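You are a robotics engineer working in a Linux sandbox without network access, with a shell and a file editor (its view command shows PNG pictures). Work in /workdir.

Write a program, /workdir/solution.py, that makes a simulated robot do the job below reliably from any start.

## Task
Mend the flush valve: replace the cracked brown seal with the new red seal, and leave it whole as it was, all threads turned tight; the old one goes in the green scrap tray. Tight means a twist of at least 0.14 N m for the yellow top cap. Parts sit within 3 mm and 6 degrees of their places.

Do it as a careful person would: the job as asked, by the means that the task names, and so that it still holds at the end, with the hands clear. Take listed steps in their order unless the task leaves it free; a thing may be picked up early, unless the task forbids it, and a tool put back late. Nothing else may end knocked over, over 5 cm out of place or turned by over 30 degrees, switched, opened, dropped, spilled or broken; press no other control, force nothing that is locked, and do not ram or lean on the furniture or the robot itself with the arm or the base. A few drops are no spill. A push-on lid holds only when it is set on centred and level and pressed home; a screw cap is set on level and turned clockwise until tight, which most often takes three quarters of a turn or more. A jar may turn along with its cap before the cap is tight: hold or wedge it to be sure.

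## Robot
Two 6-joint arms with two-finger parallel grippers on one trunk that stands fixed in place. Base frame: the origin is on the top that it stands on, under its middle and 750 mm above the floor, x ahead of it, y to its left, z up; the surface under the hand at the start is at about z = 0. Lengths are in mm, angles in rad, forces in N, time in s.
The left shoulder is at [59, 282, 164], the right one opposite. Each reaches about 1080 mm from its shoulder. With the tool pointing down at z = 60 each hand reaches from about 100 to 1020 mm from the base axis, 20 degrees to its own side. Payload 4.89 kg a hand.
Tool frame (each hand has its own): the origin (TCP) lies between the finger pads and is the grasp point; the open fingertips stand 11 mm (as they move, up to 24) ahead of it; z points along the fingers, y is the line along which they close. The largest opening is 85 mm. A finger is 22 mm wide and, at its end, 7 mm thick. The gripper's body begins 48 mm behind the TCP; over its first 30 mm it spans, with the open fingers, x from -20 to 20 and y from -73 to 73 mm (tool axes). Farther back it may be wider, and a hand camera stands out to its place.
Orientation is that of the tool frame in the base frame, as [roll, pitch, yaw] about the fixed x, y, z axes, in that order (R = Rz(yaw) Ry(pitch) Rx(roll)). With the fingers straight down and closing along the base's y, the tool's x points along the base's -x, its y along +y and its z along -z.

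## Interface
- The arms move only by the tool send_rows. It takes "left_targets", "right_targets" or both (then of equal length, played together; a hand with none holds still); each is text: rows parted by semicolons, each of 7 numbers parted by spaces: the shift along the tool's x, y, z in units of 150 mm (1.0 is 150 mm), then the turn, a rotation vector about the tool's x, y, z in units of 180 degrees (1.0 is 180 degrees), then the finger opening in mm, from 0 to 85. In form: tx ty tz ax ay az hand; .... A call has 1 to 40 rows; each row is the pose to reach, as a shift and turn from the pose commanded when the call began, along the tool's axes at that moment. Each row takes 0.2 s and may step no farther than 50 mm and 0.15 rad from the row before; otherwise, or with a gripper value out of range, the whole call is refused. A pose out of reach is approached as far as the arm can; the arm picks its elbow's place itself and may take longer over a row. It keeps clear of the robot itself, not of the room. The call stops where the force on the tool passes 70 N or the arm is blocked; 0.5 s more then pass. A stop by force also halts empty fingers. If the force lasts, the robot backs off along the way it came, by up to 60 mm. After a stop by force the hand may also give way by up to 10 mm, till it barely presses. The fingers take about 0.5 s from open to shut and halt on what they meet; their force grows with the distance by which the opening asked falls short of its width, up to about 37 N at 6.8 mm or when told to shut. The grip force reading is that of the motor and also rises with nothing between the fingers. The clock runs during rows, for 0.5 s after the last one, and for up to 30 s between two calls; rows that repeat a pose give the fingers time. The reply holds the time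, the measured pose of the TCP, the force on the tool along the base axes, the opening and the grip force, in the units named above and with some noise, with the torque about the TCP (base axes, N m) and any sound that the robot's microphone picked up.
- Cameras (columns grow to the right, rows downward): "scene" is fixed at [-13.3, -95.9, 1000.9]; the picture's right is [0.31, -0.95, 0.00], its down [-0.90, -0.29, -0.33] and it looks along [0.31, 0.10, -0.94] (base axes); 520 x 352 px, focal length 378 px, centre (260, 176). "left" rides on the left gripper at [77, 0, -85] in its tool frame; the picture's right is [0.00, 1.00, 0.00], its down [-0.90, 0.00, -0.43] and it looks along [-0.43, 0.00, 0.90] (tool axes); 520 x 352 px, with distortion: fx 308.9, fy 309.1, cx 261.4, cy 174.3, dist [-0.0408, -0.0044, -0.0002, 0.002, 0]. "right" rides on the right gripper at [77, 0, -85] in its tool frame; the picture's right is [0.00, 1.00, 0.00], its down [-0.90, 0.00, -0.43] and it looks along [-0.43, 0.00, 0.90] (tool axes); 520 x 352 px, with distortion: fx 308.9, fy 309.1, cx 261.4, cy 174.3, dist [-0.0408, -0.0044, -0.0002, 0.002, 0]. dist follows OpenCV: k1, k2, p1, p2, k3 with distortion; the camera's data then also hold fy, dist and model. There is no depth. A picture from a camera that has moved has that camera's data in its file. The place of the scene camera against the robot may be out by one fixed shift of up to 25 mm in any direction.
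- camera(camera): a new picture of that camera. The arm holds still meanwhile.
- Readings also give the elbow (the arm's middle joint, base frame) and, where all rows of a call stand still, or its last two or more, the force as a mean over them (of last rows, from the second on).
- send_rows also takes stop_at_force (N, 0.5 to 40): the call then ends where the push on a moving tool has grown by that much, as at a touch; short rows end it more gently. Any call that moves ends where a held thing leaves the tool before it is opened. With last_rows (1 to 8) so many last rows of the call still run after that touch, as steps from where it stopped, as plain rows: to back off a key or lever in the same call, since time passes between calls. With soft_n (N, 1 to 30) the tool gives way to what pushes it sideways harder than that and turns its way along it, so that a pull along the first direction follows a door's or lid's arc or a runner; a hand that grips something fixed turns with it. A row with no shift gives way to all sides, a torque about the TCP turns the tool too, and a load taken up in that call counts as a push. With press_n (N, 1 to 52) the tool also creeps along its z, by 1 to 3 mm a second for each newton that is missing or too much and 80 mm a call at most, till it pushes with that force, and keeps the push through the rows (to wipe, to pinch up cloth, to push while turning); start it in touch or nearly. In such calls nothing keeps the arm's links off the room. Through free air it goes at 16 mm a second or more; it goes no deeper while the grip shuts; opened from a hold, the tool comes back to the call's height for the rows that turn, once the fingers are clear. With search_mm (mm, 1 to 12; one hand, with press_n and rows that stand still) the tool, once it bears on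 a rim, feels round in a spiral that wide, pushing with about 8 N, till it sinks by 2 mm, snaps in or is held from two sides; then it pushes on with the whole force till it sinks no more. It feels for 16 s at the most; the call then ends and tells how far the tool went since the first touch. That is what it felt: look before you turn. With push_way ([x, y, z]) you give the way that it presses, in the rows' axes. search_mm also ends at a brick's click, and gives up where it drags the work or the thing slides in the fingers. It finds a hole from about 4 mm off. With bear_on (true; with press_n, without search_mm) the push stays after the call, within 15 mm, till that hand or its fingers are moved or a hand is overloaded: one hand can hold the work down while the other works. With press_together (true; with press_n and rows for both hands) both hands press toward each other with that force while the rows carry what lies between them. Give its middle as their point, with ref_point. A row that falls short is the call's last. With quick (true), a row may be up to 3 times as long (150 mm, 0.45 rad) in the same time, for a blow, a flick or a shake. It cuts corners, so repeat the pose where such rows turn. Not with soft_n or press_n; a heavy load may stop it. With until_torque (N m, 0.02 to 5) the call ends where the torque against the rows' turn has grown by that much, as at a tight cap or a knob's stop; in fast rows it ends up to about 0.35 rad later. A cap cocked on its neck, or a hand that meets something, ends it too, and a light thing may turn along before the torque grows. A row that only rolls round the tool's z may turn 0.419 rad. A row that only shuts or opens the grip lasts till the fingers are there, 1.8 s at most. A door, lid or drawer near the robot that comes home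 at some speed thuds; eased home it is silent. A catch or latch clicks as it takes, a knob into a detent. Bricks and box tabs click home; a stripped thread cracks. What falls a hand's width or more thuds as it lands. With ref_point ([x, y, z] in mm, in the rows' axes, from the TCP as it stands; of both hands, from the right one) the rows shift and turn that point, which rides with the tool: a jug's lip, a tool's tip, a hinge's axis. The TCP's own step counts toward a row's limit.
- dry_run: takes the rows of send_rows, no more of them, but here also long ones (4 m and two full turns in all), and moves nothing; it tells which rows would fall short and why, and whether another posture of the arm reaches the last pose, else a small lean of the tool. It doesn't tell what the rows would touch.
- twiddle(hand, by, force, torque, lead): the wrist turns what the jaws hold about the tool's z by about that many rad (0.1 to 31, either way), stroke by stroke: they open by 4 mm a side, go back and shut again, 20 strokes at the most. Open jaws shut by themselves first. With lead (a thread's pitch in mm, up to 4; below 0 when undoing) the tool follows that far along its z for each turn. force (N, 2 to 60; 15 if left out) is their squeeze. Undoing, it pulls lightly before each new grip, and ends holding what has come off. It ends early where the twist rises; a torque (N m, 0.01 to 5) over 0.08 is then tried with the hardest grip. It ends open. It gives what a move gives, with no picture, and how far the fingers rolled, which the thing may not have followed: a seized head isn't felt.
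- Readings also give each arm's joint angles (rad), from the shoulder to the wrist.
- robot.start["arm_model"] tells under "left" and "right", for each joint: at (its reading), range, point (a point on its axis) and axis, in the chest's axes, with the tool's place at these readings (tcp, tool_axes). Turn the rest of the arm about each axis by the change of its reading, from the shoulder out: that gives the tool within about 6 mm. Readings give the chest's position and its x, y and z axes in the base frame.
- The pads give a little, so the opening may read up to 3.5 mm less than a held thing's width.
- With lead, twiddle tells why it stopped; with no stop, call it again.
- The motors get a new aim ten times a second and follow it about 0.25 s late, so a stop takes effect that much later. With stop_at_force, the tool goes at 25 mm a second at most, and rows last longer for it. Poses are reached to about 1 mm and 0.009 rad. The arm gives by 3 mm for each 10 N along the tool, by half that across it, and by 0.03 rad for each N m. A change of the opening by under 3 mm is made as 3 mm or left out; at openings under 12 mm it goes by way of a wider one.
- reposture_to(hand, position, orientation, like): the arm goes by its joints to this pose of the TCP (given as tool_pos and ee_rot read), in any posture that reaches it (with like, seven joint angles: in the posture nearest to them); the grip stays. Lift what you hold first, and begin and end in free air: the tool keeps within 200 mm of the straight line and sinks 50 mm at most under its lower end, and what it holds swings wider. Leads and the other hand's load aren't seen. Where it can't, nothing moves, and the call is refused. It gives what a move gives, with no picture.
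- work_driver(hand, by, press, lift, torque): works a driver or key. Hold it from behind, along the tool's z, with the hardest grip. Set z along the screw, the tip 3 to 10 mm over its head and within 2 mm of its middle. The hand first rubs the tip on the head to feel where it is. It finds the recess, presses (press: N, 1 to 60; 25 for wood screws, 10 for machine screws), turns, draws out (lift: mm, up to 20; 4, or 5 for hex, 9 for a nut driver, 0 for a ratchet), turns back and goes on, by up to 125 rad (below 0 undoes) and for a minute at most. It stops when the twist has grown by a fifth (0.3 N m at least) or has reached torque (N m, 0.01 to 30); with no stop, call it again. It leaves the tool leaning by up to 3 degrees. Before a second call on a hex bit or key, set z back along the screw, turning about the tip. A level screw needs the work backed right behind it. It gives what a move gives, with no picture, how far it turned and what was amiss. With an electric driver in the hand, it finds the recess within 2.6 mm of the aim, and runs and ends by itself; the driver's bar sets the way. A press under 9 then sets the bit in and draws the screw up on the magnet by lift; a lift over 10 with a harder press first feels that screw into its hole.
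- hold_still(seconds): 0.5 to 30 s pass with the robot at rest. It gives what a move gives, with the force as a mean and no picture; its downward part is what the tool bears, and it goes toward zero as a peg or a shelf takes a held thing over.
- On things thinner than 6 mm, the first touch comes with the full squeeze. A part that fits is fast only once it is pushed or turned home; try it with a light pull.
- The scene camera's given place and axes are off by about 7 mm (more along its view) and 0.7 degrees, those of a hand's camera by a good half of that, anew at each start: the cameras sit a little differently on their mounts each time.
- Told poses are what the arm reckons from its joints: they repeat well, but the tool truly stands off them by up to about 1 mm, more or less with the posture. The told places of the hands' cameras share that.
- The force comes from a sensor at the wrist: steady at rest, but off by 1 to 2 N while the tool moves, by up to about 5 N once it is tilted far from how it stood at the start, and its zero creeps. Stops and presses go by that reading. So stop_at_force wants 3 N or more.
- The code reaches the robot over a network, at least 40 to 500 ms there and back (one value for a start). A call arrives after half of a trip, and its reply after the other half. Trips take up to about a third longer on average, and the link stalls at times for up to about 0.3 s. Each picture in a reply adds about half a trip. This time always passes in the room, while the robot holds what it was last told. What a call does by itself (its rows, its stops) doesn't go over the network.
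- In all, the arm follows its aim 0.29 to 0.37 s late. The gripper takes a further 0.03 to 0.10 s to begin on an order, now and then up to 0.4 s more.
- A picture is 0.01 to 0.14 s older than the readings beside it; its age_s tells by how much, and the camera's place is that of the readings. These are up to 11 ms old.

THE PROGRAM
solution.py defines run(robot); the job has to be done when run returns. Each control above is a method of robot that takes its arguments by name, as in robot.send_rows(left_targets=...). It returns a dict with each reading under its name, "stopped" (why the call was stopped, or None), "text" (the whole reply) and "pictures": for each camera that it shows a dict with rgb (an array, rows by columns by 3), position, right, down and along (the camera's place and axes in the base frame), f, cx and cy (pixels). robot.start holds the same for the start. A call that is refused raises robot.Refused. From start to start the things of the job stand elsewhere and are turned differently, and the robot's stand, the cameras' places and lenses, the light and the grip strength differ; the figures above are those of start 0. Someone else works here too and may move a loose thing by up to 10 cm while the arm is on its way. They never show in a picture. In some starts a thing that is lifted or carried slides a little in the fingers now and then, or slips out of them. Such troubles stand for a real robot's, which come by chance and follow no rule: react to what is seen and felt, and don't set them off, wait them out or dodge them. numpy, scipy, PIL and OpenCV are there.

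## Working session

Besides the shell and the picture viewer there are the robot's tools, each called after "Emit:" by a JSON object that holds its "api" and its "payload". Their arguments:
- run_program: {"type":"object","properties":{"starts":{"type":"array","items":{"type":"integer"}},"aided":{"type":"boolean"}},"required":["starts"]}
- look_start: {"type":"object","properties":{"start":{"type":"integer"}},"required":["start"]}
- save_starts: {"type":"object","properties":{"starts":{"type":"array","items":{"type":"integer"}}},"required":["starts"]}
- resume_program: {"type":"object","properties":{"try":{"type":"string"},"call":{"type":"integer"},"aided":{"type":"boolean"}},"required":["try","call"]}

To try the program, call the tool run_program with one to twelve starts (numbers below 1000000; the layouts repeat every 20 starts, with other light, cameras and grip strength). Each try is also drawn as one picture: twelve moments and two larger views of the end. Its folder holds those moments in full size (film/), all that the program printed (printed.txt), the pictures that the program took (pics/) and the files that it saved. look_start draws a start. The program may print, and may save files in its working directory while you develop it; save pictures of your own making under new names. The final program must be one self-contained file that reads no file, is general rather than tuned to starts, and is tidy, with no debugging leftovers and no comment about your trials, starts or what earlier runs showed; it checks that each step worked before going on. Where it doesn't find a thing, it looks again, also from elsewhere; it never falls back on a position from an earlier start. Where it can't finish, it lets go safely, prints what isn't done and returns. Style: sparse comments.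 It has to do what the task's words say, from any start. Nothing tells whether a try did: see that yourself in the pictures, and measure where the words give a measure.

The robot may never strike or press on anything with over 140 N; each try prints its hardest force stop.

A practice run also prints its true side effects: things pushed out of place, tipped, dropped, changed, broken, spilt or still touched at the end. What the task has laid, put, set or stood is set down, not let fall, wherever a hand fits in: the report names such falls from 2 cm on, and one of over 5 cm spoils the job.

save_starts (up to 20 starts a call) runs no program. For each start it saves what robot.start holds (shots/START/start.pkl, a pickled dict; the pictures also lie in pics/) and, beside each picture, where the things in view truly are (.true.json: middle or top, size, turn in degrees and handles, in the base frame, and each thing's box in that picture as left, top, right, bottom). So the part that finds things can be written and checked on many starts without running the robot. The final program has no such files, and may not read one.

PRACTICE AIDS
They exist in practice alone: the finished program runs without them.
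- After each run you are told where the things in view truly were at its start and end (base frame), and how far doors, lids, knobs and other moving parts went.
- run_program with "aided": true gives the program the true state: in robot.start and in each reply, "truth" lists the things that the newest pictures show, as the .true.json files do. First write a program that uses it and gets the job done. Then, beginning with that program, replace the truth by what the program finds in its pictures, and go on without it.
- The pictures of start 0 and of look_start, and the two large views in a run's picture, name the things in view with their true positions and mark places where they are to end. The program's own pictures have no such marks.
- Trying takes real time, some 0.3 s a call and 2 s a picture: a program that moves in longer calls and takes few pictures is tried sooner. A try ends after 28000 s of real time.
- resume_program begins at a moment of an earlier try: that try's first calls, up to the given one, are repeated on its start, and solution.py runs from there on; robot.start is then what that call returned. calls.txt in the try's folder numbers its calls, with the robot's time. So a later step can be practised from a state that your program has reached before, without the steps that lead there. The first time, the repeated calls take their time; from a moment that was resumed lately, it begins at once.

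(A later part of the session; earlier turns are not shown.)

Emit:
{"api": "run_program", "payload": {"starts": [100,101,102,103,104,105,106,107,108,109]}}

```text
start 100: the program ran to its end; ended at 518 s after 195 calls; force stops 0; side effects: none; picture: runs/024_start100/film.png
truly, at the start (base frame, mm): new red seal middle [225.0, -145.0, 25.0], turned -90.0 degrees; grey lift tube middle [255.0, 45.0, 128.0], turned -90.0 degrees; blue float middle [255.0, 45.0, 141.0], turned -90.0 degrees; yellow top cap middle [255.0, 45.0, 190.0], turned -90.0 degrees; cracked brown seal middle [255.0, 45.0, 75.0], turned -90.0 degrees; valve scrap top [240.0, 210.0, 12.0], turned -90.0 degrees; flush valve leaflet middle [539.0, 23.0, 133.0], turned -88.0 degrees; pale blue wash basin middle [530.0, -537.0, 50.0], turned -90.0 degrees; small orange t-shirt middle [529.0, -546.0, 36.0], its own corners (two of the hem, then the upper outer ends) [[615.0, -532.0, 6.0], [537.0, -550.0, 5.0], [481.0, -447.0, 5.0], [586.0, -620.0, 5.0]], the middle of its top edge [439.0, -518.0, 6.0], 21% lying open; green scrap tray middle [240.0, 210.0, 21.0], turned -90.0 degrees; flush valve body middle [255.0, 26.0, 103.0], turned -90.0 degrees; valve repair board middle [285.0, 35.0, 31.0], turned -90.0 degrees
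truly, at the end (base frame, mm): new red seal middle [255.0, 46.0, 75.0], turned -59.0 degrees; grey lift tube middle [254.0, 46.0, 128.0], turned -85.0 degrees; blue float middle [254.0, 47.0, 141.0], turned -87.0 degrees; yellow top cap middle [255.0, 45.0, 190.0], turned -100.0 degrees; cracked brown seal middle [238.0, 211.0, 15.0], turned -119.0 degrees; valve scrap top [240.0, 210.0, 12.0], turned -90.0 degrees; green scrap tray middle [240.0, 210.0, 21.0], turned -90.0 degrees; small orange t-shirt middle [529.0, -546.0, 36.0], its own corners (two of the hem, then the upper outer ends) [[615.0, -532.0, 6.0], [537.0, -550.0, 5.0], [481.0, -447.0, 5.0], [586.0, -620.0, 5.0]], the middle of its top edge [439.0, -518.0, 6.0], 21% lying open; pale blue wash basin middle [530.0, -537.0, 50.0], turned -90.0 degrees; flush valve body middle [255.0, 26.0, 103.0], turned -89.0 degrees
The valve has its new seal and is tight; the old seal is in the scrap tray.

start 101: the program ran to its end; ended at 523 s after 195 calls; force stops 0; side effects: none; picture: runs/024_start101/film.png
truly, at the start (base frame, mm): new red seal middle [175.0, -145.0, 25.0], turned -90.0 degrees; grey lift tube middle [205.0, 45.0, 128.0], turned -90.0 degrees; blue float middle [205.0, 45.0, 141.0], turned -90.0 degrees; yellow top cap middle [205.0, 45.0, 190.0], turned -90.0 degrees; cracked brown seal middle [205.0, 45.0, 75.0], turned -90.0 degrees; valve scrap top [190.0, 210.0, 12.0], turned -90.0 degrees; flush valve leaflet middle [499.0, 87.0, 133.0], turned -91.0 degrees; pale blue wash basin middle [480.0, -537.0, 50.0], turned -90.0 degrees; small orange t-shirt middle [479.0, -546.0, 36.0], its own corners (two of the hem, then the upper outer ends) [[565.0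, -532.0, 6.0], [487.0, -550.0, 5.0], [431.0, -447.0, 5.0], [536.0, -620.0, 5.0]], the middle of its top edge [389.0, -518.0, 6.0], 21% lying open; green scrap tray middle [190.0, 210.0, 21.0], turned -90.0 degrees
truly, at the end (base frame, mm): new red seal middle [205.0, 45.0, 75.0], turned -1.0 degrees; grey lift tube middle [205.0, 46.0, 128.0], turned -89.0 degrees; blue float middle [204.0, 46.0, 141.0], turned -88.0 degrees; yellow top cap middle [205.0, 45.0, 190.0], turned 147.0 degrees; cracked brown seal middle [189.0, 207.0, 15.0], turned 0.0 degrees; valve scrap top [190.0, 210.0, 12.0], turned -90.0 degrees; small orange t-shirt middle [479.0, -546.0, 36.0], its own corners (two of the hem, then the upper outer ends) [[565.0, -532.0, 6.0], [487.0, -550.0, 5.0], [431.0, -447.0, 5.0], [536.0, -620.0, 5.0]], the middle of its top edge [389.0, -518.0, 6.0], 21% lying open; pale blue wash basin middle [480.0, -537.0, 50.0], turned -90.0 degrees; green scrap tray middle [190.0, 210.0, 21.0], turned -90.0 degrees; flush valve leaflet middle [499.0, 87.0, 133.0], turned -91.0 degrees
The valve has its new seal and is tight; the old seal is in the scrap tray.

start 102: the program ran to its end; ended at 550 s after 210 calls; force stops 0; side effects: none; picture: runs/024_start102/film.png
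truly, at the start (base frame, mm): new red seal middle [225.0, 5.0, 25.0], turned -90.0 degrees; grey lift tube middle [255.0, 195.0, 128.0], turned -90.0 degrees; blue float middle [255.0, 195.0, 141.0], turned -90.0 degrees; yellow top cap middle [255.0, 195.0, 190.0], turned -90.0 degrees; cracked brown seal middle [255.0, 195.0, 75.0], turned -90.0 degrees; valve scrap top [240.0, 360.0, 12.0], turned -90.0 degrees; small orange t-shirt middle [529.0, -396.0, 36.0], its own corners (two of the hem, then the upper outer ends) [[615.0, -382.0, 6.0], [537.0, -400.0, 5.0], [481.0, -297.0, 5.0], [586.0, -470.0, 5.0]], the middle of its top edge [439.0, -368.0, 6.0], 21% lying open; pale blue wash basin middle [530.0, -387.0, 50.0], turned -90.0 degrees; flush valve body middle [255.0, 176.0, 103.0], turned -90.0 degrees; green scrap tray middle [240.0, 360.0, 21.0], turned -90.0 degrees
truly, at the end (base frame, mm): new red seal middle [254.0, 194.0, 75.0], turned -46.0 degrees; grey lift tube middle [254.0, 194.0, 128.0], turned -92.0 degrees; cracked brown seal middle [240.0, 361.0, 15.0], turned -89.0 degrees; valve scrap top [240.0, 360.0, 12.0], turned -90.0 degrees; green scrap tray middle [240.0, 360.0, 21.0], turned -90.0 degrees; clothes peg middle [282.0, -628.0, 110.0], turned -89.0 degrees; clothes peg jaw middle [271.0, -628.0, 110.0], turned to -0.0 degrees (shut 0.0, open 18.0); small orange t-shirt middle [529.0, -396.0, 36.0], its own corners (two of the hem, then the upper outer ends) [[615.0, -382.0, 6.0], [537.0, -400.0, 5.0], [481.0, -297.0, 5.0], [586.0, -470.0, 5.0]], the middle of its top edge [439.0, -368.0, 6.0], 21% lying open; pale blue wash basin middle [530.0, -387.0, 50.0], turned -90.0 degrees; flush valve body middle [255.0, 175.0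, 103.0], turned -90.0 degrees; valve repair board middle [285.0, 185.0, 31.0], turned -90.0 degrees; flush valve leaflet middle [541.0, 170.0, 133.0], turned -92.0 degrees; peg tray middle [220.0, -720.0, 118.0], turned -90.0 degrees; scrubbing brush middle [481.0, -753.0, 142.0], turned 100.0 degrees
truly, parts that move: clothes peg jaw turns from 0 (shut) to 18 (open) degrees: -0 at the start, -0 to -0 on the way, -0 at the end
The valve has its new seal and is tight; the old seal is in the scrap tray.

start 103: the program ran to its end; ended at 673 s after 352 calls; force stops 0; side effects: none; picture: runs/024_start103/film.png
truly, at the start (base frame, mm): new red seal middle [225.0, 5.0, 25.0], turned -90.0 degrees; grey lift tube middle [255.0, 195.0, 128.0], turned -90.0 degrees; blue float middle [255.0, 195.0, 141.0], turned -90.0 degrees; yellow top cap middle [255.0, 195.0, 190.0], turned -90.0 degrees; cracked brown seal middle [255.0, 195.0, 75.0], turned -90.0 degrees; valve scrap top [240.0, 360.0, 12.0], turned -90.0 degrees; small orange t-shirt middle [529.0, -396.0, 36.0], its own corners (two of the hem, then the upper outer ends) [[615.0, -382.0, 6.0], [537.0, -400.0, 5.0], [481.0, -297.0, 5.0], [586.0, -470.0, 5.0]], the middle of its top edge [439.0, -368.0, 6.0], 21% lying open; pale blue wash basin middle [530.0, -387.0, 50.0], turned -90.0 degrees; flush valve body middle [255.0, 176.0, 103.0], turned -90.0 degrees; green scrap tray middle [240.0, 360.0, 21.0], turned -90.0 degrees; valve repair board middle [285.0, 185.0, 31.0], turned -90.0 degrees; flush valve leaflet middle [563.0, 190.0, 133.0], turned -89.0 degrees
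truly, at the end (base frame, mm): new red seal middle [225.0, 5.0, 25.0], turned -90.0 degrees; grey lift tube middle [366.0, 136.0, 58.0], turned -89.0 degrees; blue float middle [366.0, 136.0, 71.0], turned -89.0 degrees; yellow top cap middle [366.0, 257.0, 19.0], turned 70.0 degrees; cracked brown seal middle [367.0, 55.0, 11.0], turned 135.0 degrees; valve scrap top [240.0, 360.0, 12.0], turned -90.0 degrees; green scrap tray middle [240.0, 360.0, 21.0], turned -90.0 degrees; clothes peg middle [282.0, -628.0, 110.0], turned -89.0 degrees; clothes peg jaw middle [271.0, -628.0, 110.0], turned to -0.0 degrees (shut 0.0, open 18.0); small orange t-shirt middle [529.0, -396.0, 36.0], its own corners (two of the hem, then the upper outer ends) [[615.0, -382.0, 6.0], [537.0, -400.0, 5.0], [481.0, -297.0, 5.0], [586.0, -470.0, 5.0]], the middle of its top edge [439.0, -368.0, 6.0], 21% lying open; pale blue wash basin middle [530.0, -387.0, 50.0], turned -90.0 degrees; flush valve body middle [255.0, 177.0, 103.0], turned -89.0 degrees; valve repair board middle [285.0, 185.0, 31.0], turned -90.0 degrees; flush valve leaflet middle [563.0, 190.0, 133.0], turned -89.0 degrees; peg tray middle [220.0, -720.0, 118.0], turned -90.0 degrees; scrubbing brush middle [481.0, -753.0, 142.0], turned 100.0 degrees
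truly, parts that move: clothes peg jaw turns from 0 (shut) to 18 (open) degrees: -0 at the start, -0 to -0 on the way, -0 at the end
brown seal: there is no clear way for the arm
brown seal: there is no clear way for the arm
brown seal: there is no clear way for the arm
brown seal: there is no clear way for the arm
brown seal: there is no clear way for the arm
brown seal: there is no clear way for the arm
brown seal: there is no clear way for the arm
brown seal: there is no clear way for the arm
brown seal: there is no clear way for the arm
brown seal: the part slipped out of the fingers
Stopped: the brown seal could not be put in its place. Not done: put the old seal in the scrap tray; fit the new seal; refit the lift tube and float; screw the cap on tight; see that the old seal is still in the tray.

start 104: the program ran to its end; ended at 543 s after 207 calls; force stops 0; side effects: none; picture: runs/024_start104/film.png
truly, at the start (base frame, mm): new red seal middle [225.0, -95.0, 25.0], turned -90.0 degrees; grey lift tube middle [255.0, 95.0, 128.0], turned -90.0 degrees; blue float middle [255.0, 95.0, 141.0], turned -90.0 degrees; yellow top cap middle [255.0, 95.0, 190.0], turned -90.0 degrees; cracked brown seal middle [255.0, 95.0, 75.0], turned -90.0 degrees; valve scrap top [240.0, 260.0, 12.0], turned -90.0 degrees; small orange t-shirt middle [529.0, -496.0, 36.0], its own corners (two of the hem, then the upper outer ends) [[615.0, -482.0, 6.0], [537.0, -500.0, 5.0], [481.0, -397.0, 5.0], [586.0, -570.0, 5.0]], the middle of its top edge [439.0, -468.0, 6.0], 21% lying open; pale blue wash basin middle [530.0, -487.0, 50.0], turned -90.0 degrees; flush valve leaflet middle [549.0, 83.0, 133.0], turned -88.0 degrees; green scrap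 tray middle [240.0, 260.0, 21.0], turned -90.0 degrees
truly, at the end (base frame, mm): new red seal middle [255.0, 95.0, 75.0], turned -59.0 degrees; grey lift tube middle [254.0, 96.0, 128.0], turned -89.0 degrees; blue float middle [254.0, 96.0, 141.0], turned -89.0 degrees; yellow top cap middle [254.0, 95.0, 190.0], turned -68.0 degrees; cracked brown seal middle [240.0, 259.0, 15.0], turned -90.0 degrees; valve scrap top [240.0, 260.0, 12.0], turned -90.0 degrees; green scrap tray middle [240.0, 260.0, 21.0], turned -90.0 degrees; small orange t-shirt middle [529.0, -496.0, 36.0], its own corners (two of the hem, then the upper outer ends) [[615.0, -482.0, 6.0], [537.0, -500.0, 5.0], [481.0, -397.0, 5.0], [586.0, -570.0, 5.0]], the middle of its top edge [439.0, -468.0, 6.0], 21% lying open; pale blue wash basin middle [530.0, -487.0, 50.0], turned -90.0 degrees; flush valve body middle [255.0, 76.0, 103.0], turned -89.0 degrees; valve repair board middle [285.0, 85.0, 31.0], turned -90.0 degrees; flush valve leaflet middle [549.0, 83.0, 133.0], turned -88.0 degrees
The valve has its new seal and is tight; the old seal is in the scrap tray.

start 105: the program ran to its end; ended at 562 s after 197 calls; force stops 0; side effects: none; picture: runs/024_start105/film.png
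truly, at the start (base frame, mm): new red seal middle [225.0, -145.0, 25.0], turned -90.0 degrees; grey lift tube middle [255.0, 45.0, 128.0], turned -90.0 degrees; blue float middle [255.0, 45.0, 141.0], turned -90.0 degrees; yellow top cap middle [255.0, 45.0, 190.0], turned -90.0 degrees; cracked brown seal middle [255.0, 45.0, 75.0], turned -90.0 degrees; valve scrap top [240.0, 210.0, 12.0], turned -90.0 degrees; green scrap tray middle [240.0, 210.0, 21.0], turned -90.0 degrees; flush valve body middle [255.0, 26.0, 103.0], turned -90.0 degrees; flush valve leaflet middle [552.0, -3.0, 133.0], turned -90.0 degrees; pale blue wash basin middle [530.0, -537.0, 50.0], turned -90.0 degrees; small orange t-shirt middle [529.0, -546.0, 36.0], its own corners (two of the hem, then the upper outer ends) [[615.0, -532.0, 6.0], [537.0, -550.0, 5.0], [481.0, -447.0, 5.0], [586.0, -620.0, 5.0]], the middle of its top edge [439.0, -518.0, 6.0], 21% lying open; valve repair board middle [285.0, 35.0, 31.0], turned -90.0 degrees
truly, at the end (base frame, mm): new red seal middle [253.0, 45.0, 75.0], turned 1.0 degrees; grey lift tube middle [253.0, 45.0, 128.0], turned -89.0 degrees; blue float middle [253.0, 46.0, 141.0], turned -87.0 degrees; yellow top cap middle [254.0, 44.0, 190.0], turned -84.0 degrees; cracked brown seal middle [239.0, 211.0, 15.0], turned -135.0 degrees; valve scrap top [240.0, 210.0, 12.0], turned -90.0 degrees; green scrap tray middle [240.0, 210.0, 21.0], turned -90.0 degrees; small orange t-shirt middle [529.0, -546.0, 36.0], its own corners (two of the hem, then the upper outer ends) [[615.0, -532.0, 6.0], [537.0, -550.0, 5.0], [481.0, -447.0, 5.0], [586.0, -620.0, 5.0]], the middle of its top edge [439.0, -518.0, 6.0], 21% lying open; pale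 blue wash basin middle [530.0, -537.0, 50.0], turned -90.0 degrees; flush valve body middle [254.0, 25.0, 103.0], turned -89.0 degrees
The valve has its new seal and is tight; the old seal is in the scrap tray.

start 106: the program ran to its end; ended at 812 s after 370 calls; force stops 0; side effects: none; picture: runs/024_start106/film.png
truly, at the start (base frame, mm): new red seal middle [225.0, -145.0, 25.0], turned -90.0 degrees; grey lift tube middle [255.0, 45.0, 128.0], turned -90.0 degrees; blue float middle [255.0, 45.0, 141.0], turned -90.0 degrees; yellow top cap middle [255.0, 45.0, 190.0], turned -90.0 degrees; cracked brown seal middle [255.0, 45.0, 75.0], turned -90.0 degrees; valve scrap top [240.0, 210.0, 12.0], turned -90.0 degrees; flush valve leaflet middle [543.0, -21.0, 133.0], turned -88.0 degrees; flush valve body middle [255.0, 26.0, 103.0], turned -90.0 degrees; green scrap tray middle [240.0, 210.0, 21.0], turned -90.0 degrees; pale blue wash basin middle [530.0, -537.0, 50.0], turned -90.0 degrees; small orange t-shirt middle [529.0, -546.0, 36.0], its own corners (two of the hem, then the upper outer ends) [[615.0, -532.0, 6.0], [537.0, -550.0, 5.0], [481.0, -447.0, 5.0], [586.0, -620.0, 5.0]], the middle of its top edge [439.0, -518.0, 6.0], 21% lying open; valve repair board middle [285.0, 35.0, 31.0], turned -90.0 degrees
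truly, at the end (base frame, mm): new red seal middle [256.0, 44.0, 75.0], turned -61.0 degrees; grey lift tube middle [256.0, 44.0, 128.0], turned -91.0 degrees; blue float middle [256.0, 44.0, 141.0], turned -90.0 degrees; cracked brown seal middle [240.0, 209.0, 15.0], turned -165.0 degrees; valve scrap top [240.0, 210.0, 12.0], turned -90.0 degrees; green scrap tray middle [240.0, 210.0, 21.0], turned -90.0 degrees; small orange t-shirt middle [529.0, -546.0, 36.0], its own corners (two of the hem, then the upper outer ends) [[615.0, -532.0, 6.0], [537.0, -550.0, 5.0], [481.0, -447.0, 5.0], [586.0, -620.0, 5.0]], the middle of its top edge [439.0, -518.0, 6.0], 21% lying open; pale blue wash basin middle [530.0, -537.0, 50.0], turned -90.0 degrees; flush valve body middle [256.0, 26.0, 103.0], turned -91.0 degrees
brown seal: the brown seal was not found
brown seal: the brown seal was not found
The valve has its new seal and is tight; the old seal is in the scrap tray.

start 107: the program ran to its end; ended at 550 s after 193 calls; force stops 0; side effects: none; picture: runs/024_start107/film.png
truly, at the start (base frame, mm): new red seal middle [275.0, -95.0, 25.0], turned -90.0 degrees; grey lift tube middle [305.0, 95.0, 128.0], turned -90.0 degrees; blue float middle [305.0, 95.0, 141.0], turned -90.0 degrees; yellow top cap middle [305.0, 95.0, 190.0], turned -90.0 degrees; cracked brown seal middle [305.0, 95.0, 75.0], turned -90.0 degrees; valve scrap top [290.0, 260.0, 12.0], turned -90.0 degrees; flush valve body middle [305.0, 76.0, 103.0], turned -90.0 degrees; flush valve leaflet middle [603.0, 52.0, 133.0], turned -86.0 degrees; valve repair board middle [335.0, 85.0, 31.0], turned -90.0 degrees; green scrap tray middle [290.0, 260.0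, 21.0], turned -90.0 degrees
truly, at the end (base frame, mm): new red seal middle [304.0, 96.0, 75.0], turned -90.0 degrees; grey lift tube middle [304.0, 96.0, 128.0], turned -90.0 degrees; blue float middle [304.0, 96.0, 141.0], turned -90.0 degrees; yellow top cap middle [304.0, 95.0, 190.0], turned -163.0 degrees; cracked brown seal middle [288.0, 258.0, 15.0], turned -120.0 degrees; valve scrap top [290.0, 260.0, 12.0], turned -90.0 degrees; green scrap tray middle [290.0, 260.0, 21.0], turned -90.0 degrees; small orange t-shirt middle [579.0, -496.0, 36.0], its own corners (two of the hem, then the upper outer ends) [[665.0, -482.0, 6.0], [587.0, -500.0, 5.0], [531.0, -397.0, 5.0], [636.0, -570.0, 5.0]], the middle of its top edge [489.0, -468.0, 6.0], 21% lying open; pale blue wash basin middle [580.0, -487.0, 50.0], turned -90.0 degrees; flush valve body middle [305.0, 76.0, 103.0], turned -89.0 degrees; valve repair board middle [335.0, 85.0, 31.0], turned -90.0 degrees
The valve has its new seal and is tight; the old seal is in the scrap tray.

start 108: the program ran to its end; ended at 505 s after 194 calls; force stops 0; side effects: none; picture: runs/024_start108/film.png
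truly, at the start (base frame, mm): new red seal middle [225.0, -145.0, 25.0], turned -90.0 degrees; grey lift tube middle [255.0, 45.0, 128.0], turned -90.0 degrees; blue float middle [255.0, 45.0, 141.0], turned -90.0 degrees; yellow top cap middle [255.0, 45.0, 190.0], turned -90.0 degrees; cracked brown seal middle [255.0, 45.0, 75.0], turned -90.0 degrees; valve scrap top [240.0, 210.0, 12.0], turned -90.0 degrees; flush valve leaflet middle [544.0, -11.0, 133.0], turned -89.0 degrees; pale blue wash basin middle [530.0, -537.0, 50.0], turned -90.0 degrees; small orange t-shirt middle [529.0, -546.0, 36.0], its own corners (two of the hem, then the upper outer ends) [[615.0, -532.0, 6.0], [537.0, -550.0, 5.0], [481.0, -447.0, 5.0], [586.0, -620.0, 5.0]], the middle of its top edge [439.0, -518.0, 6.0], 21% lying open; green scrap tray middle [240.0, 210.0, 21.0], turned -90.0 degrees; flush valve body middle [255.0, 26.0, 103.0], turned -90.0 degrees; valve repair board middle [285.0, 35.0, 31.0], turned -90.0 degrees
truly, at the end (base frame, mm): new red seal middle [254.0, 44.0, 75.0], turned 39.0 degrees; grey lift tube middle [254.0, 44.0, 128.0], turned -85.0 degrees; blue float middle [254.0, 43.0, 141.0], turned -85.0 degrees; yellow top cap middle [255.0, 44.0, 190.0], turned 131.0 degrees; cracked brown seal middle [239.0, 207.0, 15.0], turned -15.0 degrees; valve scrap top [240.0, 210.0, 12.0], turned -90.0 degrees; green scrap tray middle [240.0, 210.0, 21.0], turned -90.0 degrees; small orange t-shirt middle [529.0, -546.0, 36.0], its own corners (two of the hem, then the upper outer ends) [[615.0, -532.0, 6.0], [537.0, -550.0, 5.0], [481.0, -447.0, 5.0], [586.0, -620.0, 5.0]], the middle of its top edge [439.0, -518.0, 6.0], 21% lying open; pale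 blue wash basin middle [530.0, -537.0, 50.0], turned -90.0 degrees; flush valve body middle [255.0, 25.0, 103.0], turned -90.0 degrees
The valve has its new seal and is tight; the old seal is in the scrap tray.

start 109: the program ran to its end; ended at 726 s after 327 calls; force stops 0; side effects: none; picture: runs/024_start109/film.png
truly, at the start (base frame, mm): new red seal middle [225.0, -145.0, 25.0], turned -90.0 degrees; grey lift tube middle [255.0, 45.0, 128.0], turned -90.0 degrees; blue float middle [255.0, 45.0, 141.0], turned -90.0 degrees; yellow top cap middle [255.0, 45.0, 190.0], turned -90.0 degrees; cracked brown seal middle [255.0, 45.0, 75.0], turned -90.0 degrees; valve scrap top [240.0, 210.0, 12.0], turned -90.0 degrees; flush valve leaflet middle [563.0, -7.0, 133.0], turned -90.0 degrees; pale blue wash basin middle [530.0, -537.0, 50.0], turned -90.0 degrees; small orange t-shirt middle [529.0, -546.0, 36.0], its own corners (two of the hem, then the upper outer ends) [[615.0, -532.0, 6.0], [537.0, -550.0, 5.0], [481.0, -447.0, 5.0], [586.0, -620.0, 5.0]], the middle of its top edge [439.0, -518.0, 6.0], 21% lying open; green scrap tray middle [240.0, 210.0, 21.0], turned -90.0 degrees; flush valve body middle [255.0, 26.0, 103.0], turned -90.0 degrees; valve repair board middle [285.0, 35.0, 31.0], turned -90.0 degrees
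truly, at the end (base frame, mm): new red seal middle [254.0, 44.0, 75.0], turned -47.0 degrees; grey lift tube middle [254.0, 44.0, 128.0], turned -91.0 degrees; blue float middle [255.0, 43.0, 141.0], turned -91.0 degrees; yellow top cap middle [255.0, 45.0, 190.0], turned -113.0 degrees; cracked brown seal middle [239.0, 208.0, 15.0], turned -135.0 degrees; valve scrap top [240.0, 210.0, 12.0], turned -90.0 degrees; green scrap tray middle [240.0, 210.0, 21.0], turned -90.0 degrees; small orange t-shirt middle [529.0, -546.0, 36.0], its own corners (two of the hem, then the upper outer ends) [[615.0, -532.0, 6.0], [537.0, -550.0, 5.0], [481.0, -447.0, 5.0], [586.0, -620.0, 5.0]], the middle of its top edge [439.0, -518.0, 6.0], 21% lying open; pale blue wash basin middle [530.0, -537.0, 50.0], turned -90.0 degrees; flush valve body middle [254.0, 26.0, 103.0], turned -90.0 degrees
red seal: it does not go on the rod
The valve has its new seal and is tight; the old seal is in the scrap tray.
```

```bash
cd /workdir; ls runs | tail -15; ls runs/024_start103; cat runs/024_start103/printed.txt; wc -l dev/p*.py
```

```text
022_start62
023_start52
023_start53
023_start55
023_start79
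024_start100
024_start101
024_start102
024_start103
024_start104
024_start105
024_start106
024_start107
024_start108
024_start109
calls.txt
film
film.png
pics
printed.txt
solution.py
brown seal: there is no clear way for the arm
brown seal: there is no clear way for the arm
brown seal: there is no clear way for the arm
brown seal: there is no clear way for the arm
brown seal: there is no clear way for the arm
brown seal: there is no clear way for the arm
brown seal: there is no clear way for the arm
brown seal: there is no clear way for the arm
brown seal: there is no clear way for the arm
brown seal: the part slipped out of the fingers
Stopped: the brown seal could not be put in its place. Not done: put the old seal in the scrap tray; fit the new seal; refit the lift tube and float; screw the cap on tight; see that the old seal is still in the tray.
  133 dev/p1_head.py
  190 dev/p2_motion.py
  135 dev/p3_room.py
  246 dev/p4_vision.py
  132 dev/p5_parts.py
  557 dev/p6_job.py
 1393 total
```

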